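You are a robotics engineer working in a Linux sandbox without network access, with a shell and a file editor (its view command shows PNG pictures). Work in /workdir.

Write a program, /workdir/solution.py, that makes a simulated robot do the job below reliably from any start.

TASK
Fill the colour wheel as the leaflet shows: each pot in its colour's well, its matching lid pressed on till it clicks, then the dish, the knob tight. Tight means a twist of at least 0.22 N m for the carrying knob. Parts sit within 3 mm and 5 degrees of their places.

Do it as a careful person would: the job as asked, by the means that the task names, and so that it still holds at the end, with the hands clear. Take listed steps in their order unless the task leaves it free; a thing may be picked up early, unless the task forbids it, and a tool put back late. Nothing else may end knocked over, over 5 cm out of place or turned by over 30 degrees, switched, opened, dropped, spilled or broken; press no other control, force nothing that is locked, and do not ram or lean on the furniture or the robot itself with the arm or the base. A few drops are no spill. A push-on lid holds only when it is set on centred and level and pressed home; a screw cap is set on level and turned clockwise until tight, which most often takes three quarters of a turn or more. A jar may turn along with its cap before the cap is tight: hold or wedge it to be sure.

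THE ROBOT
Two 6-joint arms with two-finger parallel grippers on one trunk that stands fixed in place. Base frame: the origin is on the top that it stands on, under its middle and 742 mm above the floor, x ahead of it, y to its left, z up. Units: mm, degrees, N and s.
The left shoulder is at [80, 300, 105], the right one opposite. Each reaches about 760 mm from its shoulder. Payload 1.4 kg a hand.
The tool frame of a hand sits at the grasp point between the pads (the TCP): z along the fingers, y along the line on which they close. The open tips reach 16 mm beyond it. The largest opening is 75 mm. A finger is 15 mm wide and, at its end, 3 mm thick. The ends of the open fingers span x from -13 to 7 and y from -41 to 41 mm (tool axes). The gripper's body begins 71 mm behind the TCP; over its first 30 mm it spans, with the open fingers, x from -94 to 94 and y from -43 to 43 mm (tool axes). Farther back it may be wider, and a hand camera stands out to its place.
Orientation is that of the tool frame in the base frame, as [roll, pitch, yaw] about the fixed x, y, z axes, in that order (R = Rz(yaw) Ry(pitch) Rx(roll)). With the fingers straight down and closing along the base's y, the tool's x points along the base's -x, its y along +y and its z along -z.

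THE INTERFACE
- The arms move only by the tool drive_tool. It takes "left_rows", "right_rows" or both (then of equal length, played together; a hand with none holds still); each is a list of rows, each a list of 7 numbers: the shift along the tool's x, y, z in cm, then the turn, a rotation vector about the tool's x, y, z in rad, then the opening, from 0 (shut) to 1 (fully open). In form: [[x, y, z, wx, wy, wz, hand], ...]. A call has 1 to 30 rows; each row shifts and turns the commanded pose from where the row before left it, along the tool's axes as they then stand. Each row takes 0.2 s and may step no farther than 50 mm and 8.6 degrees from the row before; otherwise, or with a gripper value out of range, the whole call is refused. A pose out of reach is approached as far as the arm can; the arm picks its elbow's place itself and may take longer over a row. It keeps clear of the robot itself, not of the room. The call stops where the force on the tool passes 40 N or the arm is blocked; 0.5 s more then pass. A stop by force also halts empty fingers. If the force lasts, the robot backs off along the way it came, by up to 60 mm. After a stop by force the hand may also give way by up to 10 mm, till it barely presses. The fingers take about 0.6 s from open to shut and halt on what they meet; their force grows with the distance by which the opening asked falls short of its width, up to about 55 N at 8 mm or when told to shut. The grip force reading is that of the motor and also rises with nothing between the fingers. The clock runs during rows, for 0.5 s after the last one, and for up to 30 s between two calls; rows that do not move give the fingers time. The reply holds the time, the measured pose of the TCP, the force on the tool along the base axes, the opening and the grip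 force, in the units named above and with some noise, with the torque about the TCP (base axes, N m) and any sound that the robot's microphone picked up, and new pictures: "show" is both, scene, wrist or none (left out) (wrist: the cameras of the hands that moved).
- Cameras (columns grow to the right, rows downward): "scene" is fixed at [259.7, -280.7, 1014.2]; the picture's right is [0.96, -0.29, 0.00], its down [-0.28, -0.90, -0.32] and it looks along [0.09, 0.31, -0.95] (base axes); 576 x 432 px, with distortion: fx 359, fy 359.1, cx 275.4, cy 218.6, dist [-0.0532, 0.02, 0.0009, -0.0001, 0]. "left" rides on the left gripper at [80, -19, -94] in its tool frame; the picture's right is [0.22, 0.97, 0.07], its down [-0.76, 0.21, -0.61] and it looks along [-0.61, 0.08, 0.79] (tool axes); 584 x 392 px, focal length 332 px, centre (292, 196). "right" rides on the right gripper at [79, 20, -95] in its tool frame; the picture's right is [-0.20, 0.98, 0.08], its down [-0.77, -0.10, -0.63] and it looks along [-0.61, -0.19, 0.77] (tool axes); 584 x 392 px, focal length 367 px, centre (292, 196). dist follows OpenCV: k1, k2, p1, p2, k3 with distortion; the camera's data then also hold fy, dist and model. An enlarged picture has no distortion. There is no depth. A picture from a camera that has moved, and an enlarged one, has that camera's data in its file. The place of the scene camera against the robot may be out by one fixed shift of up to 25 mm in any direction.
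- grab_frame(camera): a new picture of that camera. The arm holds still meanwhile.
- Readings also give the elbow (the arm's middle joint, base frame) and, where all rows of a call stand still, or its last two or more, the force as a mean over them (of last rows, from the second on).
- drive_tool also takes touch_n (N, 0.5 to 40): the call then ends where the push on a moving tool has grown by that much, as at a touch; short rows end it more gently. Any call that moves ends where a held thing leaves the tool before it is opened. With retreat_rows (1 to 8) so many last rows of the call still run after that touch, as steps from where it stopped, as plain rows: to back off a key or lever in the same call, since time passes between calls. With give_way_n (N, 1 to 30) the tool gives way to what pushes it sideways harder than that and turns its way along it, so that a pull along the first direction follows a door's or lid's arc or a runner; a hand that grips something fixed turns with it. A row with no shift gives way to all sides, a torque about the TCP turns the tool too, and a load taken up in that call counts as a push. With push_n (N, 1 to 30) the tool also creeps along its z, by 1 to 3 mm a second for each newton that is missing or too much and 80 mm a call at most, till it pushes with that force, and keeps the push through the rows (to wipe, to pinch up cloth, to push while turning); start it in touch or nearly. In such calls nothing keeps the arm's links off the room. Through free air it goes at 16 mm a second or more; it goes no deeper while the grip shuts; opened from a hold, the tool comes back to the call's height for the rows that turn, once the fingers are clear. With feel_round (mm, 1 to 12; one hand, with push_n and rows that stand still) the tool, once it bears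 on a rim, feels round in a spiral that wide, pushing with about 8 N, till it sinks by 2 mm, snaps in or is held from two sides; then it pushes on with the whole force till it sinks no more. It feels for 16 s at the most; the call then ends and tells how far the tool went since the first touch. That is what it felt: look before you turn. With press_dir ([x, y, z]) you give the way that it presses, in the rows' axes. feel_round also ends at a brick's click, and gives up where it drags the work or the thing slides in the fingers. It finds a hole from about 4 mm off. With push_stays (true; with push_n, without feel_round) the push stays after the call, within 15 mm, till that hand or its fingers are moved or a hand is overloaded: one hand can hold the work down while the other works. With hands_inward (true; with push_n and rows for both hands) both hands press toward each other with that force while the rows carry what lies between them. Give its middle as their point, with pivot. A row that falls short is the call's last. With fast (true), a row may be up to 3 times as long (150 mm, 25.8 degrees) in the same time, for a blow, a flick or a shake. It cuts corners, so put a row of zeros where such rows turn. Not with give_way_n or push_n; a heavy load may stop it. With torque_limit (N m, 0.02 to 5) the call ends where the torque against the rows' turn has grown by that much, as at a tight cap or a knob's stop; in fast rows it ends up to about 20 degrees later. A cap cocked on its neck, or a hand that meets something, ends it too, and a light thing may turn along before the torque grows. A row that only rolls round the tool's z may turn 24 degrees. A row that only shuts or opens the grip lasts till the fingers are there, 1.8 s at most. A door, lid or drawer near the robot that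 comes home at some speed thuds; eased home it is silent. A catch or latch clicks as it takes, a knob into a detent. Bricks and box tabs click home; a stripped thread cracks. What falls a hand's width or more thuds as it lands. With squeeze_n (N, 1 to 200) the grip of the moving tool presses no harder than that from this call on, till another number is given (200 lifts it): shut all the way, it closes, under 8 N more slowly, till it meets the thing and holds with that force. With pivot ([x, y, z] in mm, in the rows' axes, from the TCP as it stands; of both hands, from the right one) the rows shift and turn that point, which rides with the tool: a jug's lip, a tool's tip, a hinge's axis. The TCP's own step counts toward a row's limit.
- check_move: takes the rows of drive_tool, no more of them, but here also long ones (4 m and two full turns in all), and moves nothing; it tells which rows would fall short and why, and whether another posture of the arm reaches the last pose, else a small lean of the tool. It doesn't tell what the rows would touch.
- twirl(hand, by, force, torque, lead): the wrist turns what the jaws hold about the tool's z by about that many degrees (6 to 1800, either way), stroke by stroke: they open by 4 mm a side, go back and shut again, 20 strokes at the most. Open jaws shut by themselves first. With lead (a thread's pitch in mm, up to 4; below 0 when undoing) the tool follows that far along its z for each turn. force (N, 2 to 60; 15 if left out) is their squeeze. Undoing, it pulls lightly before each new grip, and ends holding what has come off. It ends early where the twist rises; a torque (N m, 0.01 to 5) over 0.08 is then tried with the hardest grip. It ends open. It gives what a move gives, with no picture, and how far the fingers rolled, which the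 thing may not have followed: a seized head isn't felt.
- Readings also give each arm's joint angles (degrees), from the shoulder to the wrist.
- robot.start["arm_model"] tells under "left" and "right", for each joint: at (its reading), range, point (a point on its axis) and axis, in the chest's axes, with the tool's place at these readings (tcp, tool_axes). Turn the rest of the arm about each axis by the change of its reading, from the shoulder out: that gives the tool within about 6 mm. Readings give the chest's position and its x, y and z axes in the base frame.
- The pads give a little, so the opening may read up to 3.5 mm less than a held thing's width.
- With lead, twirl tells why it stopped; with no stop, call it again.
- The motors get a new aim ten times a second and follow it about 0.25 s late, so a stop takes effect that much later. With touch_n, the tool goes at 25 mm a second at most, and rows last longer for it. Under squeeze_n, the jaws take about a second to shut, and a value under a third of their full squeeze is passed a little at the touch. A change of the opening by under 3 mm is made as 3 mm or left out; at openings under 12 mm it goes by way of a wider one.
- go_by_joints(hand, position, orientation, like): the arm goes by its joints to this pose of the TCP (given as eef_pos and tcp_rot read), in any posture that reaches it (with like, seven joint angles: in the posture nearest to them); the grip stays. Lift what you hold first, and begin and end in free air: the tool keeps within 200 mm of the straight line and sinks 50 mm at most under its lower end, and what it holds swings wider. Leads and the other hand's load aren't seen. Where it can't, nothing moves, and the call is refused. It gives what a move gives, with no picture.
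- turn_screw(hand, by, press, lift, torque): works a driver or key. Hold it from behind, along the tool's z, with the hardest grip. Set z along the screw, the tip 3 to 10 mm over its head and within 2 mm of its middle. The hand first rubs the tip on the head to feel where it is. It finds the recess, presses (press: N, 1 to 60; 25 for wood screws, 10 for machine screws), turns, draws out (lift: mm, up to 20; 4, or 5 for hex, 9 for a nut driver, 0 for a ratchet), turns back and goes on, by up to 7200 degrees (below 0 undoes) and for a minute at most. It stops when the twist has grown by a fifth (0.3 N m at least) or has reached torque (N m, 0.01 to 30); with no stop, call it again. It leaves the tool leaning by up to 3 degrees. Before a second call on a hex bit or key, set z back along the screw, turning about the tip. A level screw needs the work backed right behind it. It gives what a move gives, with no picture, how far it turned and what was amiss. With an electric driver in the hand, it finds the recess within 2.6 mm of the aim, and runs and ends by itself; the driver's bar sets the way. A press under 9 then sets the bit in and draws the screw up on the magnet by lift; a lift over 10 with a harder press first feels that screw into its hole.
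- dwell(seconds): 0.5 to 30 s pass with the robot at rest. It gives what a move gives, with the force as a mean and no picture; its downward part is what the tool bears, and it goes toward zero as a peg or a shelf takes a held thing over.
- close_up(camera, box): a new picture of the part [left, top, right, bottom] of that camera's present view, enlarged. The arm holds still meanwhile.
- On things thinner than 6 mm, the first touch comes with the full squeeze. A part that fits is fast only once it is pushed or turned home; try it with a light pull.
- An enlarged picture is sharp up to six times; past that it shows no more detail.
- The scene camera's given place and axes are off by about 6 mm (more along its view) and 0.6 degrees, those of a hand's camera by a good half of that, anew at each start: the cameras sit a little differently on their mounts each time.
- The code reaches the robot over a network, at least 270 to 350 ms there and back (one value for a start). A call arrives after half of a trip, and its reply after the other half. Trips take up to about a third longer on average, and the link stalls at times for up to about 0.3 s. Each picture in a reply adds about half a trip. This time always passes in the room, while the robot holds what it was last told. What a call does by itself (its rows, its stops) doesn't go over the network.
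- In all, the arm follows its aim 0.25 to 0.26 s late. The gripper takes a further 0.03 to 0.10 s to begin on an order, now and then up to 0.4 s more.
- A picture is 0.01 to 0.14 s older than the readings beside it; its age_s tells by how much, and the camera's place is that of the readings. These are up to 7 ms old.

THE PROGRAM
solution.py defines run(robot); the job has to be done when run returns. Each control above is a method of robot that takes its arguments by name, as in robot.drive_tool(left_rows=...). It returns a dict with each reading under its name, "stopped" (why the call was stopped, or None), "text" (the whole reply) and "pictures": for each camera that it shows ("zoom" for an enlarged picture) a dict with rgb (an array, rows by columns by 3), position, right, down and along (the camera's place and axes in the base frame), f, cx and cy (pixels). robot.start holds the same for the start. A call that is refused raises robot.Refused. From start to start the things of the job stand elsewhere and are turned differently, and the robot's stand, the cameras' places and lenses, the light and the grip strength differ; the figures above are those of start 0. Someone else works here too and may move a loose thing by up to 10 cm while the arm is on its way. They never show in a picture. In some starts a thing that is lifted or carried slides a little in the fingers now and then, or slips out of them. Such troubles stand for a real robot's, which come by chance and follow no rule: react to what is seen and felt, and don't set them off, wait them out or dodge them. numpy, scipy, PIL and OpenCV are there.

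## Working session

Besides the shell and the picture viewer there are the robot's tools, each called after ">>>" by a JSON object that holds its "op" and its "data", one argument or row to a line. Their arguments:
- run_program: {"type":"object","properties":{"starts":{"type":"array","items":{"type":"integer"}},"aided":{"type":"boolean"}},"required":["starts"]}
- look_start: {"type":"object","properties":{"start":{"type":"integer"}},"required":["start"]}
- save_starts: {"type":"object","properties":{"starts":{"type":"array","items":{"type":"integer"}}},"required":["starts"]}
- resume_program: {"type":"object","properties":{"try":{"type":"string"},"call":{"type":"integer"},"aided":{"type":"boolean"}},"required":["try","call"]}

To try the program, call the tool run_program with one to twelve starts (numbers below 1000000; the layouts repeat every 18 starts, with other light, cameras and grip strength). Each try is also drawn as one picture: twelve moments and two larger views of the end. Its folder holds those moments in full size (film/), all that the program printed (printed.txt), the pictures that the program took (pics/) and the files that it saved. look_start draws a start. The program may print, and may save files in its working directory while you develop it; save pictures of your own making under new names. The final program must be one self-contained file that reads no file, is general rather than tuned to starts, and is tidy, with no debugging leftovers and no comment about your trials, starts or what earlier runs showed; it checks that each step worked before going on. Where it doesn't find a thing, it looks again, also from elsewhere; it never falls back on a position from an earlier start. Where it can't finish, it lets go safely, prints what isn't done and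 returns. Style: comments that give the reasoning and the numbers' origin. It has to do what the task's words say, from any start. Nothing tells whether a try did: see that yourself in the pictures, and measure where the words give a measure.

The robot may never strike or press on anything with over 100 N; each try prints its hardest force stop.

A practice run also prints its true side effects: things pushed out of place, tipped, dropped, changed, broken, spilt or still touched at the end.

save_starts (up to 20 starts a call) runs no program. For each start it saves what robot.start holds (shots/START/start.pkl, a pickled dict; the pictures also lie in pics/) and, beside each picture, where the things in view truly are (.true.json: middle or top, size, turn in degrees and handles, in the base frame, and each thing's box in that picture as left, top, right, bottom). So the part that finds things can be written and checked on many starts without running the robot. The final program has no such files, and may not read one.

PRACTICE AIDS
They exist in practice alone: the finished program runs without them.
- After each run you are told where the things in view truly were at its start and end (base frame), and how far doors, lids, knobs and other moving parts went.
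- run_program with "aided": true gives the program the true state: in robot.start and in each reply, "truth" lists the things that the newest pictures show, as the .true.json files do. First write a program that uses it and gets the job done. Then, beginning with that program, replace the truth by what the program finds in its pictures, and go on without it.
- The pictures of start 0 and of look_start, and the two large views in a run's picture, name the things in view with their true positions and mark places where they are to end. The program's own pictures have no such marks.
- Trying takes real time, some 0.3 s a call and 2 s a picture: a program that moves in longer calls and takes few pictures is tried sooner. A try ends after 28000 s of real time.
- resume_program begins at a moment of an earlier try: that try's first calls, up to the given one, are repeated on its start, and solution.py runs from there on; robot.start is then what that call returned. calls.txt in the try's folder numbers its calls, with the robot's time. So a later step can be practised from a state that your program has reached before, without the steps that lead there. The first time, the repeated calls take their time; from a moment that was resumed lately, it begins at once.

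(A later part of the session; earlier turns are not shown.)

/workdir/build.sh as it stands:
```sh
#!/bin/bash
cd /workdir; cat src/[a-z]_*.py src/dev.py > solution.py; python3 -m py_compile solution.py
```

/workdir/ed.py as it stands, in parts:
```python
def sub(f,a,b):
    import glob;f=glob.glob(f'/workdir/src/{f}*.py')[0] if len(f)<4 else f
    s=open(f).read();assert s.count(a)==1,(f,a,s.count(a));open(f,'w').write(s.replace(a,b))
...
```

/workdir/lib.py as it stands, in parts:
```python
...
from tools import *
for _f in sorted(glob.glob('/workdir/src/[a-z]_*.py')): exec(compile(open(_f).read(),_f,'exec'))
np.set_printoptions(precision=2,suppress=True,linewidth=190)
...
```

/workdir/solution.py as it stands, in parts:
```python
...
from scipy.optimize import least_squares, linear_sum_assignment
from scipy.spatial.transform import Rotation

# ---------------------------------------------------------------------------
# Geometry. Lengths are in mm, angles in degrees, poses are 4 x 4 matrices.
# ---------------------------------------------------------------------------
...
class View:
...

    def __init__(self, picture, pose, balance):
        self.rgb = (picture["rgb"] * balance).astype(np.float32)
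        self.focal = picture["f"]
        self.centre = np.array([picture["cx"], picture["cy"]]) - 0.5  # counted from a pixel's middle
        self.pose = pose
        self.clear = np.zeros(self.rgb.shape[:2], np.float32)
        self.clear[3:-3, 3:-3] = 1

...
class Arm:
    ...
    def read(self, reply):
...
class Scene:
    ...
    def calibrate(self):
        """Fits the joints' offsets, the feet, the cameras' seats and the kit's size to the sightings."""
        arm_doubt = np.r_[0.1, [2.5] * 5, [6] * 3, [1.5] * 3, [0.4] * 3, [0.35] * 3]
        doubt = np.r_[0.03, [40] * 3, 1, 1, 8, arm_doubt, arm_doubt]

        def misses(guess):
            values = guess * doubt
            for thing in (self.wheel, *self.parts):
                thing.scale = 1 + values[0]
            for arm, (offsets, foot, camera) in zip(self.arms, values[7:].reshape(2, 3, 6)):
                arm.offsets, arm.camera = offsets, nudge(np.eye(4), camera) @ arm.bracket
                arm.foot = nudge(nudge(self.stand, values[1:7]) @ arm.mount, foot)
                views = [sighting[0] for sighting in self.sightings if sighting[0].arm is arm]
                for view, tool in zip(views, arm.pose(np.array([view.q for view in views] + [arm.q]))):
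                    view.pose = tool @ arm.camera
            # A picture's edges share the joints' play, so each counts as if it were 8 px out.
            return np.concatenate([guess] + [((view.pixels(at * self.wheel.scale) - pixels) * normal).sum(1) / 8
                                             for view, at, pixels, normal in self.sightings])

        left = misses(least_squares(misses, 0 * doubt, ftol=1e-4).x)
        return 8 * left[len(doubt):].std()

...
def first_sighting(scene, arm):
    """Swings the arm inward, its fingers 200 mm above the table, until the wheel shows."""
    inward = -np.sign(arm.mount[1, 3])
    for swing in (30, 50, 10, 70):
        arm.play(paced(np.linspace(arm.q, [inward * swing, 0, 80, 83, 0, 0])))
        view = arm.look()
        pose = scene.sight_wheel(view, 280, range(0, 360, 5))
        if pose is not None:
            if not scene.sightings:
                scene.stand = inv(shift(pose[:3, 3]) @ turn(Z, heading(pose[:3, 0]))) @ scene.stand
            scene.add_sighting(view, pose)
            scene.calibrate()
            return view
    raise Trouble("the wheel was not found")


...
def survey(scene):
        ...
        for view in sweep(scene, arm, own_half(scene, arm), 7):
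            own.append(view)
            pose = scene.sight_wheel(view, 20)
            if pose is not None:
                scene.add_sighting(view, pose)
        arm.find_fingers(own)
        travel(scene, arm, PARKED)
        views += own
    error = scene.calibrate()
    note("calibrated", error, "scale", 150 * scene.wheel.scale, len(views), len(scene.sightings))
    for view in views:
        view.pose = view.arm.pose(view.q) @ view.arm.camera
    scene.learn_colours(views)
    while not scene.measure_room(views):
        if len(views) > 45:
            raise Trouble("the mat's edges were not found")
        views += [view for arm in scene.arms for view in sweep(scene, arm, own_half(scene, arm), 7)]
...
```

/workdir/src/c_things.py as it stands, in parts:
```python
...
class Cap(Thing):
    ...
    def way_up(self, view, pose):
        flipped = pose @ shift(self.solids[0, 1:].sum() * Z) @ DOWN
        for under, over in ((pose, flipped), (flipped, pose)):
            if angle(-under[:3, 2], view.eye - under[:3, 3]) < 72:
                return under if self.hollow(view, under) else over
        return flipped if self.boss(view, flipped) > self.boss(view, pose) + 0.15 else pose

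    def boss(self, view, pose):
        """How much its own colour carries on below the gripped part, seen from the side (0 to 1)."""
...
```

```bash
cd /workdir && cat ed.py && ./py - <<'EOF' 2>&1 | tail -3
EOF
cat py; cat sum.sh; cat nv.sh; cat exp/drop.py; grep -n "note(\|tell(\|shot(\|snapshot(\|keep(\|merit" src/[a-z]_*.py | grep -v "^\S*\s*note(" | head -60
```

```text
def sub(f,a,b):
    import glob;f=glob.glob(f'/workdir/src/{f}*.py')[0] if len(f)<4 else f
    s=open(f).read();assert s.count(a)==1,(f,a,s.count(a));open(f,'w').write(s.replace(a,b))
def redef(f,name,new):
    """replace a top-level function or a method by name"""
    import glob,ast;f=glob.glob(f'/workdir/src/{f}*.py')[0];s=open(f).read();t=ast.parse(s)
    for part in name.split('.'): t=[n for n in t.body if getattr(n,'name',0)==part][0]
    L=s.split('\n');L[min([t.lineno]+[d.lineno for d in t.decorator_list])-1:t.end_lineno]=new.strip('\n').split('\n') if new else [];open(f,'w').write('\n'.join(L))
#!/bin/bash
rm -f /workdir/tmp/a.png /workdir/tmp/b.png
OMP_NUM_THREADS=1 OPENBLAS_NUM_THREADS=1 PYTHONPATH=$PYTHONPATH:/workdir exec python3 "$@"
#!/bin/bash
for d in runs/$1*; do echo "== $d L$(( ${d##*start} % 18 ))"; grep -hE "TROUBLE|missing|Traceback|Error|stopped in row.*limit at|out of reach|thud| search " $d/notes.txt | cut -c1-${W:-150} | head -${N:-14}; grep -h twist $d/notes.txt | tail -1; echo "pecks $(grep -c ' peck ' $d/notes.txt) snaps $(grep -c 'snap' $d/notes.txt) setdowns $(grep -c 'set down' $d/notes.txt) strokes $(grep -c ' stroke ' $d/notes.txt) $(grep -h ' cpu' $d/notes.txt)"; done
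#!/bin/bash
# brief notes: ./nv.sh run [from to]
awk -v a=${2:-0} -v b=${3:-99999} '/^\[/{n=substr($1,2)+0} n>=a&&n<=b' runs/$1/notes.txt | grep -v -E "${SKIP:-] +(hold|wheel|base|see|miss|down|plan|shut|fingers|mat|wall) |TOUCH|^ }" | sed -E 's/ +/ /g; s/ -?0\. ?\]/]/g; s/stopped in row [0-9]+ \([a-z]+ hand\): //; s/the [a-z]+ tool went since the first touch/went/; s/; the commanded pose is now the measured one//; s/ and bears again, or is held from two sides//' | cut -c1-170

_paced,_play=paced,Arm.play
_rng=np.random.default_rng(int(time.time()));_dropped=set()
def _dplay(s,P,**o):
    if s.load and len(P)>11 and not o and isinstance(P,np.ndarray) and norm((s.pose(P[-1])@s.hold-s.load.place)[:2,3])<15 and norm((s.held-s.load.place)[:2,3])>40 and s.load not in _dropped and _rng.random()<DROP.get(type(s.load).__name__,0):
        _dropped.add(s.load);k=int(_rng.uniform(.15,1)*(len(P)-2));t=s.load
        Q=forward(np.r_[[s.q],P[:k+2]]);rows=[np.r_[d[:3,3]/10,np.radians(turn_vector(d)),(j>=k)*(t.width+4)/75].tolist() for j,d in enumerate(inv(Q[:-1])@Q[1:])]
        for j in range(0,len(rows),30): s.read(s.robot.drive_tool(**{s.side+'_rows':rows[j:j+30]}))
        note('DROP',t.name,s.held[:3,3]);s.robot.drive_tool(**{s.side+'_rows':[[0]*6+[rows[-1][-1]]]*2},show='wrist')
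        return _play(s,[s.q]*3)
    return _play(s,P,**o)
Arm.play=_dplay
src/d_arm.py:165:            tell(reply)
src/e_scene.py:242:        """The merit and pose of the way to rest at this spot that the nearest views agree on best."""
src/e_scene.py:253:                merit = convincing(met, seen) - handicap - self.off_colour(thing, view, pose)
src/e_scene.py:254:                best = max(best, merit)
src/e_scene.py:255:                if merit > SURE - 0.15:
src/e_scene.py:257:                    fits.append((merit + sum(convincing(*counts) - handicap for counts in others), pose))
src/e_scene.py:294:        for merit, pose, k in sorted(found, key=lambda reading: -reading[0]):
src/e_scene.py:300:                gains[k, site], poses[k, site] = merit - SURE, pose
src/e_scene.py:303:            things[k].merit = gains[k, site] + SURE
src/e_scene.py:314:                    pose, merit = self.measure(thing, view, thing.pose, spread, 10)
src/e_scene.py:315:                    readings.append((merit + favour, pose))
src/e_scene.py:316:                merit, pose = max(readings, key=lambda result: result[0])
src/e_scene.py:318:                if merit > SURE:
src/g_survey.py:90:    snapshot("survey", scene, views)
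src/g_survey.py:100:        pose, merit = max(fits, key=lambda result: result[1])
src/g_survey.py:103:        found = merit > (SURE if moved > 6 else 0.3)  # it takes less to show that it has stayed
src/g_survey.py:105:        shot("wheel", view, [(t, t.pose) for t in together[::-1]])
src/g_survey.py:114:    pose, merit = scene.measure_together([thing], view, [2, 2, 2, 3, 3, 1], 5)
src/g_survey.py:116:    merit -= scene.off_colour(thing, scene.unblocked(view, thing, pose), pose)
src/g_survey.py:120:    shot("check", scene.unblocked(view, thing, pose), [(thing, pose)])
src/g_survey.py:122:    return merit > (0.48 if thing in scene.pots else 0.33) and across < 3 and norm(step[3:5]) < 5
src/g_survey.py:152:        snapshot("search", scene, views)
src/h_skills.py:21:    merits = [convincing(met, seen) - 0.1 * (k > 0) for k, (_, met, seen) in enumerate(fits)]
src/h_skills.py:22:    hold = fits[np.argmax(merits)][0]
src/h_skills.py:24:    if max(merits) > 0.35 and view.sees(arm.load.bodies(hold)[0]).mean() > 0.6:
src/h_skills.py:26:    shot("hold", view, [(arm.load, hold)])
src/h_skills.py:37:            shot("hover", view, [(t, t.pose) for t in scene.standing_about()])
src/h_skills.py:97:        pose, merit = scene.measure_together([base], view, [4, 4, 1, 0.6, 0.6, 1], 4)
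src/h_skills.py:99:        shot("base", scene.unblocked(view, base, pose), [(base, pose)])
src/h_skills.py:100:        if merit > 0.3:
```

```bash
cd /workdir && cat > final.py <<'EOF'
"""Builds the final solution.py: the sources less all logging."""
import ast,glob,re,sys
s=''.join(open(f).read() for f in sorted(glob.glob('/workdir/src/[a-z]_*.py')))
L=s.split('\n');drop=set()
def dbg(n):
    if isinstance(n,ast.IfExp): return dbg(n.body)
    return isinstance(n,ast.Call) and isinstance(n.func,ast.Name) and n.func.id in('note','tell','shot','snapshot','keep')
for n in ast.walk(ast.parse(s)):
    if isinstance(n,ast.Expr) and dbg(n.value): drop|=set(range(n.lineno-1,n.end_lineno))
L=[l for k,l in enumerate(L) if k not in drop and '].merit =' not in l and not l.endswith('# DEV')]
s='\n'.join(L).replace('error = scene.calibrate()','scene.calibrate()')
s=s.replace('''        left = misses(least_squares(misses, 0 * doubt, ftol=1e-4).x)
        return 8 * left[len(doubt):].std()''','''        misses(least_squares(misses, 0 * doubt, ftol=1e-4).x)  # leaves the best guess in force''')
s=re.sub(r'\n+(# -{20,}\n# [^-])',r'\n\n\n\1',s)
s=s.replace('import Rotation\n\n\n','import Rotation\n\n')
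s=re.sub(r'\n{4,}','\n\n\n',s).strip()+'\n'
s=open('/workdir/src/HEAD.txt').read()+s
t=ast.parse(s)
# unused names
names=[n.id for n in ast.walk(t) if isinstance(n,ast.Name) and isinstance(n.ctx,ast.Load)]+[n.attr for n in ast.walk(t) if isinstance(n,ast.Attribute) and isinstance(n.ctx,ast.Load)]
for n in ast.walk(t):
    if isinstance(n,(ast.FunctionDef,ast.ClassDef)) and n.name not in names and n.name not in('run','__init__'): print('unused def',n.name)
    if isinstance(n,ast.Attribute) and isinstance(n.ctx,ast.Store) and n.attr not in names: print('unused attr',n.attr,n.lineno)
    if isinstance(n,ast.FunctionDef):
        ld={m.id for m in ast.walk(n) if isinstance(m,ast.Name) and isinstance(m.ctx,ast.Load)}
        for m in ast.walk(n):
            if isinstance(m,ast.Name) and isinstance(m.ctx,ast.Store) and m.id not in ld and m.id!='_': print('unused var',n.name,m.id,m.lineno)
            if isinstance(m,ast.arg) and m.arg not in ld and m.arg!='self': print('unused arg',n.name,m.arg)
for n in t.body:
    for m in ast.walk(n) if isinstance(n,ast.Assign) else []:
        if isinstance(m,ast.Name) and isinstance(m.ctx,ast.Store) and m.id not in names: print('unused const',m.id)
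    if isinstance(n,(ast.Import,ast.ImportFrom)):
        for a in n.names:
            if (a.asname or a.name) not in names: print('unused import',a.name)
import builtins
defined={n.id for n in ast.walk(t) if isinstance(n,ast.Name) and isinstance(n.ctx,ast.Store)}|{n.name for n in ast.walk(t) if isinstance(n,(ast.FunctionDef,ast.ClassDef,ast.ExceptHandler))}|{n.arg for n in ast.walk(t) if isinstance(n,ast.arg)}|{a.asname or a.name for n in ast.walk(t) if isinstance(n,(ast.Import,ast.ImportFrom)) for a in n.names}|set(dir(builtins))
print('undefined',{n.id for n in ast.walk(t) if isinstance(n,ast.Name)}-defined,'lines',s.count('\n'),'longest',max(map(len,s.split('\n'))))
open(sys.argv[1] if len(sys.argv)>1 else '/workdir/solution.py','w').write(s)
EOF
cat > src/HEAD.txt <<'EOF'
"""Fills the colour wheel: eight pots, their lids, the dish and the carrying knob.

The arms' readings are too far out for fits of a millimetre. So the program first calibrates
both arms on the wheel, and then steers each part by pictures that show it together with what
it goes onto. Each step is checked: by the grip's width, the lid's click, the knob's twist and
a look afterwards. A part that has slipped or been moved is sought and taken again.
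"""

EOF
./py - <<'EOF'
from ed import *
sub('c_','self.boss(view, pose) + 0.15 else','self.boss(view, pose) + 0.05 else')
EOF
./py final.py tmp/final.py; ./build.sh; nproc
```

```text
unused arg open_fingers eye
unused arg squared view
unused arg way_up view
unused arg hollow view
unused arg hollow pose
unused arg skin eye
unused arg sketch eye
unused var unblocked post 908
unused arg measure_together eye
undefined set() lines 1919 longest 146
2
```

>>> {"op": "run_program", "data": {
  "starts": [180,181,186,188,189,195]
}}

```text
start 180: the program ran to its end; ended at 1788 s after 666 calls; force stops 1, the hardest at 42 N; side effects: none; picture: runs/047_start180/film.png
truly, at the start (base frame, mm): red paint pot middle [316.0, 421.0, 28.0], turned 111.0 degrees; orange paint pot middle [560.0, -34.0, 28.0], turned 131.0 degrees; yellow paint pot middle [565.0, 414.0, 28.0], turned -124.0 degrees; green paint pot middle [234.0, 264.0, 23.0], turned -141.0 degrees; teal paint pot middle [381.0, 430.0, 28.0], turned 18.0 degrees; blue paint pot middle [400.0, 296.0, 28.0], turned 40.0 degrees; purple paint pot middle [206.0, 370.0, 22.0], turned -53.0 degrees; pink paint pot middle [285.0, 99.0, 28.0], turned -50.0 degrees; mixing dish middle [593.0, -210.0, 21.0], turned 144.0 degrees; red pot lid middle [414.0, -213.0, 16.0], turned 38.0 degrees; orange pot lid middle [444.0, -40.0, 16.0], turned 129.0 degrees; green pot lid middle [364.0, -244.0, 16.0], turned 16.0 degrees; teal pot lid middle [507.0, -45.0, 16.0], turned -4.0 degrees; blue pot lid middle [617.0, -39.0, 16.0], turned 156.0 degrees; purple pot lid middle [413.0, -116.0, 16.0], turned 138.0 degrees; pink pot lid middle [288.0, 7.0, 13.0], turned 178.0 degrees
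truly, at the end (base frame, mm): red paint pot middle [549.0, 127.0, 44.0], turned 48.0 degrees; orange paint pot middle [536.0, 66.0, 44.0], turned 120.0 degrees; yellow paint pot middle [483.0, 32.0, 44.0], turned -160.0 degrees; green paint pot middle [422.0, 45.0, 44.0], turned 126.0 degrees; teal paint pot middle [389.0, 98.0, 44.0], turned -42.0 degrees; blue paint pot middle [401.0, 159.0, 44.0], turned 59.0 degrees; purple paint pot middle [454.0, 192.0, 44.0], turned 133.0 degrees; pink paint pot middle [514.0, 179.0, 44.0], turned -22.0 degrees; mixing dish middle [469.0, 113.0, 90.0], turned 154.0 degrees; red pot lid middle [549.0, 127.0, 62.0], turned 18.0 degrees; orange pot lid middle [536.0, 66.0, 62.0], turned 97.0 degrees; yellow pot lid middle [483.0, 32.0, 62.0], turned 14.0 degrees; green pot lid middle [422.0, 45.0, 62.0], turned 55.0 degrees; teal pot lid middle [389.0, 98.0, 62.0], turned 58.0 degrees; blue pot lid middle [401.0, 159.0, 62.0], turned -152.0 degrees; purple pot lid middle [454.0, 192.0, 62.0], turned 157.0 degrees
Trying again, as the green pot is not where it was.
Trying again, as the orange lid did not click.
The colour wheel is filled and its knob is tight.

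start 181: the program ran to its end; ended at 1640 s after 608 calls; force stops 0; side effects: none; picture: runs/047_start181/film.png
truly, at the start (base frame, mm): red paint pot middle [589.0, 294.0, 25.0], turned 54.0 degrees; orange paint pot middle [366.0, 316.0, 25.0], turned 150.0 degrees; yellow paint pot middle [515.0, 188.0, 25.0], turned 130.0 degrees; green paint pot middle [576.0, -270.0, 25.0], turned 75.0 degrees; teal paint pot middle [400.0, 237.0, 25.0], turned 177.0 degrees; blue paint pot middle [402.0, 119.0, 25.0], turned 139.0 degrees; purple paint pot middle [586.0, 228.0, 25.0], turned -68.0 degrees; pink paint pot middle [622.0, 3.0, 25.0], turned -45.0 degrees; mixing dish middle [489.0, -364.0, 18.0], turned -143.0 degrees; red pot lid middle [397.0, -268.0, 13.0], turned 177.0 degrees; orange pot lid middle [193.0, -327.0, 8.0], turned 163.0 degrees; yellow pot lid middle [306.0, 22.0, 13.0], turned 124.0 degrees; green pot lid middle [374.0, -342.0, 13.0], turned -173.0 degrees; teal pot lid middle [255.0, -154.0, 13.0], turned 112.0 degrees; blue pot lid middle [464.0, -247.0, 13.0], turned 27.0 degrees; purple pot lid middle [217.0, -412.0, 13.0], turned 4.0 degrees
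truly, at the end (base frame, mm): green paint pot middle [387.0, -111.0, 41.0], turned 92.0 degrees; teal paint pot middle [375.0, -50.0, 41.0], turned 148.0 degrees; blue paint pot middle [411.0, 3.0, 41.0], turned 100.0 degrees; purple paint pot middle [474.0, 14.0, 41.0], turned -67.0 degrees; mixing dish middle [456.0, -66.0, 88.0], turned -101.0 degrees; red pot lid middle [538.0, -84.0, 60.0], turned -163.0 degrees; orange pot lid middle [502.0, -136.0, 60.0], turned 122.0 degrees; yellow pot lid middle [439.0, -148.0, 60.0], turned 62.0 degrees; green pot lid middle [387.0, -111.0, 60.0], turned -113.0 degrees; teal pot lid middle [375.0, -50.0, 60.0], turned 112.0 degrees; blue pot lid middle [411.0, 3.0, 60.0], turned 23.0 degrees; purple pot lid middle [474.0, 14.0, 60.0], turned 106.0 degrees; pink pot lid middle [526.0, -22.0, 60.0], turned 98.0 degrees; carrying knob middle [456.0, -67.0, 114.0], turned 20.0 degrees
The colour wheel is filled and its knob is tight.

start 186: the program ran to its end; ended at 1582 s after 617 calls; force stops 0; side effects: none; picture: runs/047_start186/film.png
truly, at the start (base frame, mm): red paint pot middle [315.0, 363.0, 23.0], turned -23.0 degrees; orange paint pot middle [234.0, 160.0, 23.0], turned 65.0 degrees; yellow paint pot middle [466.0, -81.0, 23.0], turned 89.0 degrees; green paint pot middle [337.0, 231.0, 23.0], turned 42.0 degrees; teal paint pot middle [314.0, 160.0, 23.0], turned -59.0 degrees; blue paint pot middle [470.0, 324.0, 23.0], turned -85.0 degrees; purple paint pot middle [130.0, 87.0, 11.0], turned -173.0 degrees; pink paint pot middle [239.0, 301.0, 23.0], turned 69.0 degrees; mixing dish middle [436.0, -284.0, 16.0], turned -147.0 degrees; red pot lid middle [178.0, -23.0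, 11.0], turned -89.0 degrees; orange pot lid middle [170.0, -374.0, 8.0], turned 147.0 degrees; yellow pot lid middle [271.0, -337.0, 11.0], turned -101.0 degrees; green pot lid middle [350.0, -153.0, 11.0], turned 56.0 degrees; purple pot lid middle [185.0, -254.0, 11.0], turned -150.0 degrees; pink pot lid middle [166.0, -103.0, 11.0], turned 58.0 degrees; carrying knob middle [478.0, 182.0, 18.0], turned 5.0 degrees
truly, at the end (base frame, mm): yellow paint pot middle [338.0, -71.0, 39.0], turned 79.0 degrees; green paint pot middle [280.0, -48.0, 39.0], turned 2.0 degrees; mixing dish middle [338.0, 10.0, 85.0], turned -91.0 degrees; red pot lid middle [421.0, 10.0, 58.0], turned -57.0 degrees; orange pot lid middle [396.0, -48.0, 58.0], turned -26.0 degrees; yellow pot lid middle [338.0, -71.0, 58.0], turned -52.0 degrees; green pot lid middle [280.0, -48.0, 58.0], turned 117.0 degrees; teal pot lid middle [257.0, 11.0, 58.0], turned -152.0 degrees; blue pot lid middle [282.0, 69.0, 58.0], turned -55.0 degrees; purple pot lid middle [340.0, 92.0, 58.0], turned -78.0 degrees; pink pot lid middle [397.0, 68.0, 58.0], turned 118.0 degrees; carrying knob middle [339.0, 10.0, 111.0], turned -76.0 degrees
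The colour wheel is filled and its knob is tight.

start 188: the program ran to its end; ended at 2042 s after 753 calls; force stops 0; side effects: none; picture: runs/047_start188/film.png
truly, at the start (base frame, mm): red paint pot middle [425.0, 295.0, 29.0], turned -21.0 degrees; orange paint pot middle [424.0, 191.0, 29.0], turned -132.0 degrees; yellow paint pot middle [374.0, 275.0, 29.0], turned 125.0 degrees; green paint pot middle [314.0, -100.0, 29.0], turned 18.0 degrees; teal paint pot middle [553.0, 192.0, 29.0], turned -17.0 degrees; blue paint pot middle [339.0, 108.0, 29.0], turned 45.0 degrees; purple paint pot middle [673.0, 192.0, 29.0], turned 38.0 degrees; pink paint pot middle [347.0, 171.0, 29.0], turned -27.0 degrees; mixing dish middle [490.0, -367.0, 22.0], turned -29.0 degrees; red pot lid middle [444.0, -252.0, 17.0], turned -140.0 degrees; orange pot lid middle [313.0, -407.0, 17.0], turned -24.0 degrees; yellow pot lid middle [313.0, -244.0, 17.0], turned -36.0 degrees; green pot lid middle [616.0, -213.0, 17.0], turned 24.0 degrees; teal pot lid middle [327.0, -152.0, 17.0], turned -123.0 degrees; blue pot lid middle [387.0, -247.0, 17.0], turned 161.0 degrees; purple pot lid middle [395.0, -165.0, 17.0], turned -101.0 degrees
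truly, at the end (base frame, mm): red paint pot middle [582.0, -48.0, 45.0], turned -91.0 degrees; orange paint pot middle [553.0, -104.0, 45.0], turned 177.0 degrees; yellow paint pot middle [493.0, -123.0, 45.0], turned 96.0 degrees; green paint pot middle [438.0, -93.0, 45.0], turned -2.0 degrees; teal paint pot middle [419.0, -34.0, 45.0], turned -17.0 degrees; blue paint pot middle [449.0, 22.0, 45.0], turned 56.0 degrees; purple paint pot middle [509.0, 41.0, 45.0], turned 29.0 degrees; pink paint pot middle [563.0, 11.0, 45.0], turned -36.0 degrees; mixing dish middle [500.0, -41.0, 91.0], turned -3.0 degrees; red pot lid middle [582.0, -48.0, 63.0], turned -90.0 degrees; orange pot lid middle [553.0, -104.0, 63.0], turned 17.0 degrees; yellow pot lid middle [493.0, -123.0, 63.0], turned -25.0 degrees; green pot lid middle [438.0, -93.0, 63.0], turned 54.0 degrees; teal pot lid middle [419.0, -34.0, 63.0], turned -124.0 degrees; blue pot lid middle [449.0, 22.0, 63.0], turned -168.0 degrees; carrying knob middle [500.0, -41.0, 117.0], turned -175.0 degrees
Trying again, as the dish did not go in.
The colour wheel is filled and its knob is tight.

start 189: the program ran to its end; ended at 1675 s after 655 calls; force stops 0; side effects: none; picture: runs/047_start189/film.png
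truly, at the start (base frame, mm): red paint pot middle [289.0, 225.0, 25.0], turned -162.0 degrees; orange paint pot middle [256.0, 306.0, 19.0], turned 93.0 degrees; yellow paint pot middle [472.0, 206.0, 25.0], turned -123.0 degrees; green paint pot middle [593.0, 247.0, 25.0], turned -98.0 degrees; teal paint pot middle [259.0, 173.0, 20.0], turned 124.0 degrees; blue paint pot middle [437.0, -246.0, 25.0], turned 50.0 degrees; purple paint pot middle [456.0, 416.0, 19.0], turned 152.0 degrees; pink paint pot middle [416.0, 238.0, 25.0], turned -19.0 degrees; mixing dish middle [545.0, -311.0, 18.0], turned -40.0 degrees; red pot lid middle [349.0, -292.0, 13.0], turned 20.0 degrees; orange pot lid middle [292.0, -300.0, 13.0], turned 6.0 degrees; yellow pot lid middle [582.0, -106.0, 13.0], turned 56.0 degrees; green pot lid middle [271.0, -12.0, 13.0], turned -82.0 degrees; teal pot lid middle [277.0, -207.0, 13.0], turned -171.0 degrees; blue pot lid middle [278.0, 75.0, 13.0], turned -97.0 degrees; purple pot lid middle [410.0, -103.0, 13.0], turned 35.0 degrees
truly, at the end (base frame, mm): yellow paint pot middle [454.0, -49.0, 40.0], turned -154.0 degrees; green paint pot middle [400.0, -24.0, 40.0], turned -138.0 degrees; teal paint pot middle [377.0, 31.0, 40.0], turned 26.0 degrees; blue paint pot middle [401.0, 86.0, 40.0], turned 89.0 degrees; purple paint pot middle [458.0, 108.0, 40.0], turned 29.0 degrees; pink paint pot middle [512.0, 84.0, 40.0], turned -43.0 degrees; mixing dish middle [456.0, 30.0, 84.0], turned -7.0 degrees; red pot lid middle [533.0, 28.0, 58.0], turned 70.0 degrees; orange pot lid middle [510.0, -26.0, 58.0], turned 56.0 degrees; yellow pot lid middle [454.0, -49.0, 58.0], turned 45.0 degrees; green pot lid middle [400.0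, -24.0, 58.0], turned -41.0 degrees; teal pot lid middle [377.0, 31.0, 58.0], turned -142.0 degrees; blue pot lid middle [401.0, 86.0, 58.0], turned -82.0 degrees; purple pot lid middle [458.0, 108.0, 58.0], turned 23.0 degrees; pink pot lid middle [512.0, 84.0, 58.0], turned -105.0 degrees; carrying knob middle [456.0, 30.0, 109.0], turned 33.0 degrees
Trying again, as the teal pot is not where it was.
Trying again, as the blue lid did not click.
Trying again, as a pose is out of reach.
The colour wheel is filled and its knob is tight.

start 195: the program ran to its end; ended at 1615 s after 634 calls; force stops 1, the hardest at 41 N; side effects: none; picture: runs/047_start195/film.png
truly, at the start (base frame, mm): red paint pot middle [616.0, 145.0, 28.0], turned 68.0 degrees; orange paint pot middle [310.0, 65.0, 28.0], turned -81.0 degrees; yellow paint pot middle [497.0, 363.0, 28.0], turned -10.0 degrees; green paint pot middle [361.0, 249.0, 28.0], turned 48.0 degrees; teal paint pot middle [455.0, 292.0, 28.0], turned 153.0 degrees; blue paint pot middle [498.0, 213.0, 28.0], turned 159.0 degrees; purple paint pot middle [523.0, 272.0, 28.0], turned -173.0 degrees; pink paint pot middle [300.0, 189.0, 28.0], turned 159.0 degrees; mixing dish middle [602.0, -232.0, 21.0], turned -164.0 degrees; red pot lid middle [354.0, -252.0, 16.0], turned 172.0 degrees; orange pot lid middle [331.0, -86.0, 16.0], turned 130.0 degrees; yellow pot lid middle [616.0, -39.0, 16.0], turned 40.0 degrees; green pot lid middle [392.0, -95.0, 16.0], turned 173.0 degrees; teal pot lid middle [437.0, -275.0, 16.0], turned 73.0 degrees; blue pot lid middle [455.0, -192.0, 16.0], turned -175.0 degrees; purple pot lid middle [357.0, -321.0, 16.0], turned -141.0 degrees
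truly, at the end (base frame, mm): red paint pot middle [545.0, 72.0, 44.0], turned 31.0 degrees; orange paint pot middle [529.0, 10.0, 44.0], turned -89.0 degrees; yellow paint pot middle [474.0, -21.0, 44.0], turned -48.0 degrees; teal paint pot middle [382.0, 51.0, 44.0], turned 91.0 degrees; blue paint pot middle [400.0, 112.0, 44.0], turned 108.0 degrees; pink paint pot middle [515.0, 126.0, 44.0], turned 155.0 degrees; mixing dish middle [465.0, 62.0, 90.0], turned -155.0 degrees; red pot lid middle [545.0, 72.0, 62.0], turned 172.0 degrees; orange pot lid middle [529.0, 10.0, 62.0], turned 135.0 degrees; yellow pot lid middle [474.0, -21.0, 62.0], turned 15.0 degrees; green pot lid middle [413.0, -3.0, 62.0], turned -146.0 degrees; teal pot lid middle [382.0, 51.0, 62.0], turned 154.0 degrees; blue pot lid middle [400.0, 112.0, 62.0], turned -145.0 degrees; purple pot lid middle [454.0, 144.0, 62.0], turned -101.0 degrees; pink pot lid middle [515.0, 126.0, 62.0], turned 131.0 degrees; carrying knob middle [464.0, 61.0, 116.0], turned -153.0 degrees
Trying again, as the orange lid did not click.
Trying again, as the fingers met something on the way down to the yellow lid.
Trying again, as a pose is out of reach.
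The colour wheel is filled and its knob is tight.
```

```bash
cd /workdir; ./sum.sh 047; for s in 180 189 195; do echo == $s; grep -n "did not click" runs/047_start$s/notes.txt; done
```

```text
== runs/047_start180 L0
[127 393s] TROUBLE the green pot is not where it was
[134 415s]  search green pot 3 (np.float64(0.7375757575757576), array([-195.2,  196.9,   -2. ]), np.float64(27.737831253057244))
[345 936s]     > stops so far: 1, the hardest at 42 N | stopped in row 4 (left hand): the force on the tool passed its limit at 42 N (the readings are
[345 936s] TROUBLE the orange lid did not click
[659 1768s]   twist 0.32 35.3
pecks 30 snaps 8 setdowns 1 strokes 14 [666 1788s] cpu 122.44
== runs/047_start181 L1
[601 1620s]   twist 0.33 35.9
pecks 19 snaps 8 setdowns 3 strokes 16 [608 1640s] cpu 110.34
== runs/047_start186 L6
[610 1563s]   twist 0.34 35.3
pecks 31 snaps 8 setdowns 0 strokes 14 [617 1582s] cpu 120.27
== runs/047_start188 L8
[588 1544s] TROUBLE the dish did not go in
[744 2018s]   twist 0.34 34.8
pecks 53 snaps 8 setdowns 1 strokes 21 [753 2042s] cpu 139.48
== runs/047_start189 L9
[152 428s] TROUBLE the teal pot is not where it was
[158 442s]  search teal pot 3 (np.float64(0.6466666666666666), array([-191.7,  140.1,   -7.1]), np.float64(27.44761508232892))
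[413 1033s] TROUBLE the blue lid did not click
[416 1040s] TROUBLE a pose is out of reach
[648 1655s]   twist 0.32 33.1
pecks 28 snaps 8 setdowns 2 strokes 17 [655 1675s] cpu 134.5
== runs/047_start195 L15
[295 754s]     > stops so far: 1, the hardest at 41 N | stopped in row 5 (right hand): the force on the tool passed its limit at 41 N (the readings ar
[295 754s] TROUBLE the orange lid did not click
[319 805s] TROUBLE the fingers met something on the way down to the yellow lid
[627 1595s] TROUBLE a pose is out of reach
[626 1594s]   twist 0.4 35.2
pecks 24 snaps 8 setdowns 1 strokes 17 [634 1614s] cpu 125.32
== 180
403:[345 936s] TROUBLE the orange lid did not click
== 189
463:[413 1033s] TROUBLE the blue lid did not click
== 195
321:[295 754s] TROUBLE the orange lid did not click
```

View /workdir/runs/047_start188/film.png

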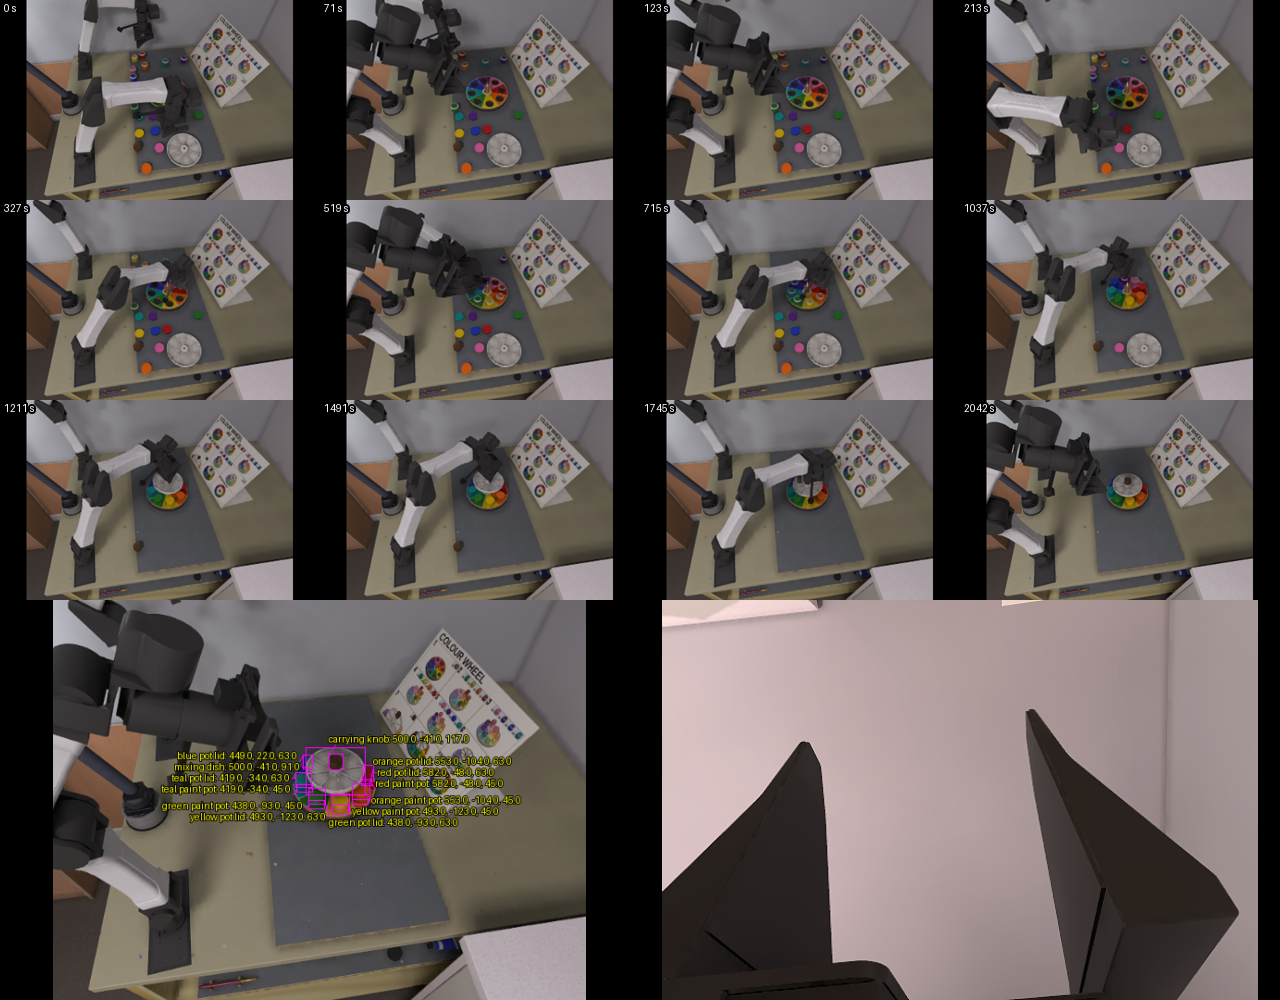

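```bash
cd /workdir && SKIP='] +(see|plan|fingers|mat|wall) ' ./nv.sh 047_start180 328 360; echo; SKIP='] +(see|plan|fingers|mat|wall|wheel) ' ./nv.sh 047_start195 620 634
```

```text
[328 901s] hold [-0.1 0. -0.1 0. 0.1] 0 [0.74, 0.64, 0.62, 0.64, 0.64]
[328 901s] wheel [-0.5 -0.3 -0.3 0.1 -0.8 0.4] 0.62
[328 901s] levelled [ 0.7 0.7 0.6 0.2 -0.1]
[329 903s] hold [ 0.1 0. -0.1 0. 0.1] 0 [0.74, 0.64, 0.64, 0.64, 0.64]
[329 903s] wheel [-1. 0.2 -0.9 0.4 -0.4 -0.2] 0.61
[329 903s] poised 0 [ 1.6 0.1 11.5 -0.3 -0.4] [ 1.1 -0.2]
[330 907s] hold [ 1.3 0.1 -1.3 -0.7 9.5 0.6] 2 [0.22, 0.2, 0.54, 0.54, 0.54]
[330 907s] wheel [-0.3 -0.2 -2. 0.2 -0.3 -0.2] 0.77
[330 907s] peck [ 3.9 -0.9 3.1 -0.1 -0.8] seen 4.68 [-1.8 0.5 4.9]
[331 910s] bear [ 0.9 -0.8 10. ] [ 0. 0.7 -0.3 4.5 -1.1 -0.5] [-1.8 1.9 -2.8 0.2 0.3 0.6]
[332 911s] bear [-2.1 1. 11.4] [-0. 0.5 0.9 5.2 -1.6 -0.4] [-2.5 2.4 -4.3 0.7 1. 0.5]
[333 913s] bear [ 3.5 -1.3 17.3] [ 0. 0.9 1.3 11.7 -2.7 -0.5] [-6.4 3.9 -8.6 1.3 2.1 0.3]
[334 915s] bear [ 1.9 -1. 18.8] [ 0.1 0.8 1.7 12. -2.5 -0.5] [ -6.6 4.2 -14. 1.7 2.6 0.3]
[335 917s] bear [ 5.1 -2.5 25.4] [ 0. 1.9 1. 14.7 -2.9 -0.5] [ -7.6 5.2 -15.5 1.5 2.6 0.3]
[336 919s] bear [-3.7 2.2 26.8] [ 0.2 1.5 1.9 9.5 -2.4 -0.3] [ -6.7 4. -16.2 1.7 2.7 0.3]
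[337 921s] bear [ 0. 0.5 28.7] [ 0.1 1.8 1.8 16. -3. -0.5] [ -7.8 4.5 -17.5 1.8 2.9 0.2]
[338 923s] eased [-4.7 2.7 1.6] [-1.3 0.1 -0.8 0.1 0.1 0.3]
[339 925s] bear [ 5.6 -2.9 8.5] [ 0.1 0.3 0.7 4. -1.2 -0.5] [-2.4 1.5 -2.9 0.6 0.7 0.5]
[340 927s] bear [-1. 0.1 13.5] [ 0.1 0.6 1.2 1.6 -1.3 -0.4] [-1.6 1.6 -4.3 0.7 0.8 0.6]
[341 929s] bear [ 3.9 -1.6 17.8] [ 0.3 1. 1.3 6.7 -2.5 -0.5] [-5.8 2.6 -9.3 1.4 1.8 0.4]
[342 930s] bear [ 3.9 -2.1 20.4] [ 0.2 1.3 1.2 7. -2.3 -0.4] [ -5.4 3.9 -13.8 1.6 2. 0.5]
[343 932s] bear [ 1.3 -1.2 28.5] [ 0.1 1.9 1. 6.8 -2.6 -0.2] [ -5. 4.7 -15.7 1.6 2. 0.6]
[344 934s] bear [ 1.3 -1.1 31.7] [ 0. 2.1 1.5 7.5 -3.2] [ -4.7 5. -16.5 1.6 2.2 0.6]
[345 936s] > stops so far: 1, the hardest at 42 N | the force on the tool passed its limit at 42 N (the readings are from after the stop)
[345 936s] TROUBLE the orange lid did not click
[346 938s] > stops so far: 1, the hardest at 42 N
[346 938s] put orange lid final [-28. 34. 75. 36. 9. 20.]
[347 945s] > stops so far: 1, the hardest at 42 N
[348 948s] > stops so far: 1, the hardest at 42 N
[349 950s] > stops so far: 1, the hardest at 42 N
[349 950s] hold [ 1.3 0.1 -1.6 -0.7 10.8 0.6] 2 [0.28, 0.27, 0.66, 0.66, 0.66]
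[349 950s] wheel [ 2.1 -0.8 -0.3 -0.1 -1. 0.4] 0.73
[349 950s] base [ 0.2 -0.1 -0.5 -0. 0.6] 0.7
[350 952s] > stops so far: 1, the hardest at 42 N
[350 952s] hold [ 0. -0. -0.1 -0. 0.2] 0 [0.71, 0.61, 0.61, 0.61, 0.34]
[350 952s] wheel [-1.5 -1.7 0.8 -0.2 -0.8 -0.4] 0.72
[350 952s] levelled [-0.8 1.7 -1.2 0.2 0.8]
[351 954s] > stops so far: 1, the hardest at 42 N
[351 954s] hold [ 0.1 -0. -0.1 -0. 0.] 0 [0.68, 0.58, 0.58, 0.58, 0.44]
[351 954s] wheel [-0.7 0.9 -0.7 0.1 -0.5] 0.71
[352 956s] > stops so far: 1, the hardest at 42 N
[352 956s] hold [ 0. -0. -0.1 0. 0.2] 0 [0.72, 0.62, 0.64, 0.64, 0.43]
[352 956s] wheel [ 0.4 0.7 -0.8 0.4 -0.4 0.3] 0.64
[352 956s] poised 0 [ 0.7 -0.7 6. -0.3 0.5] [ 1.1 -0.2]
[353 960s] > stops so far: 1, the hardest at 42 N
[353 960s] hold [ 0.1 0. -0. 0. -0.2] 0 [0.65, 0.55, 0.53, 0.51, 0.4]
[353 960s] wheel [-0.2 0.9 -0.7 0.3 -0.2 -0.1] 0.58
[353 960s] peck [ 1.4 -0.5 2.2 0.4 0.1] seen 2.52 [-3.3 1.6 4.1]
[354 962s] > stops so far: 1, the hardest at 42 N
[354 962s] bear [ 2.5 -1.4 4.5] [-0. 0.4 0.4 5. -1. -0.6] [-3. 2.2 -3.6 0.4 1.1 0.4]
[355 964s] > heard: snap | stops so far: 1, the hardest at 42 N
[355 964s] bear [ 2.7 -2.1 11.6] [-0. 0.7 1. 7.9 -1.7 -0.5] [-4.2 3. -6.6 0.8 1.7 0.3]
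[356 966s] > stops so far: 1, the hardest at 42 N
[356 966s] eased [-2.1 0.4 -4. ] [-1.8 0.9 -1.5 0.3 0.7 0.5]
[357 967s] > stops so far: 1, the hardest at 42 N
[358 969s] > stops so far: 1, the hardest at 42 N
[359 971s] > stops so far: 1, the hardest at 42 N
[360 972s] > stops so far: 1, the hardest at 42 N
[360 972s] wheel [ 0.5 -0.8 -0.4 -0.7 -0.9 -0.4] 0.74
[360 972s] check orange lid [ 0.3 -0. -0. 0. -0.2] 0.63 0.14

[620 1580s] > stops so far: 1, the hardest at 41 N
[621 1582s] > stops so far: 1, the hardest at 41 N
[622 1583s] > stops so far: 1, the hardest at 41 N
[622 1583s] shut 35.4 36.28
[623 1589s] > stops so far: 1, the hardest at 41 N | the torque grew by the amount asked
[623 1589s] stroke -110.02 [ 4.1 -0.5 3.4] -0.29 35.4 wheel 0.47
[624 1590s] > stops so far: 1, the hardest at 41 N
[624 1590s] twist -0.01 35.2
[625 1592s] > stops so far: 1, the hardest at 41 N
[625 1592s] twist 0.26 35.2
[626 1594s] > stops so far: 1, the hardest at 41 N
[626 1594s] twist 0.4 35.2
[627 1595s] > stops so far: 1, the hardest at 41 N
[627 1595s] TROUBLE a pose is out of reach
[628 1596s] > stops so far: 1, the hardest at 41 N
[629 1599s] > stops so far: 1, the hardest at 41 N
[630 1600s] > stops so far: 1, the hardest at 41 N
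[631 1605s] > stops so far: 1, the hardest at 41 N
[632 1606s] > stops so far: 1, the hardest at 41 N
[632 1606s] check knob [-0.2 2. 3.6 0.5 -0.3] 0.76 0.24
[633 1613s] > stops so far: 1, the hardest at 41 N
[634 1614s] > stops so far: 1, the hardest at 41 N
[634 1614s] cpu 125.32
```

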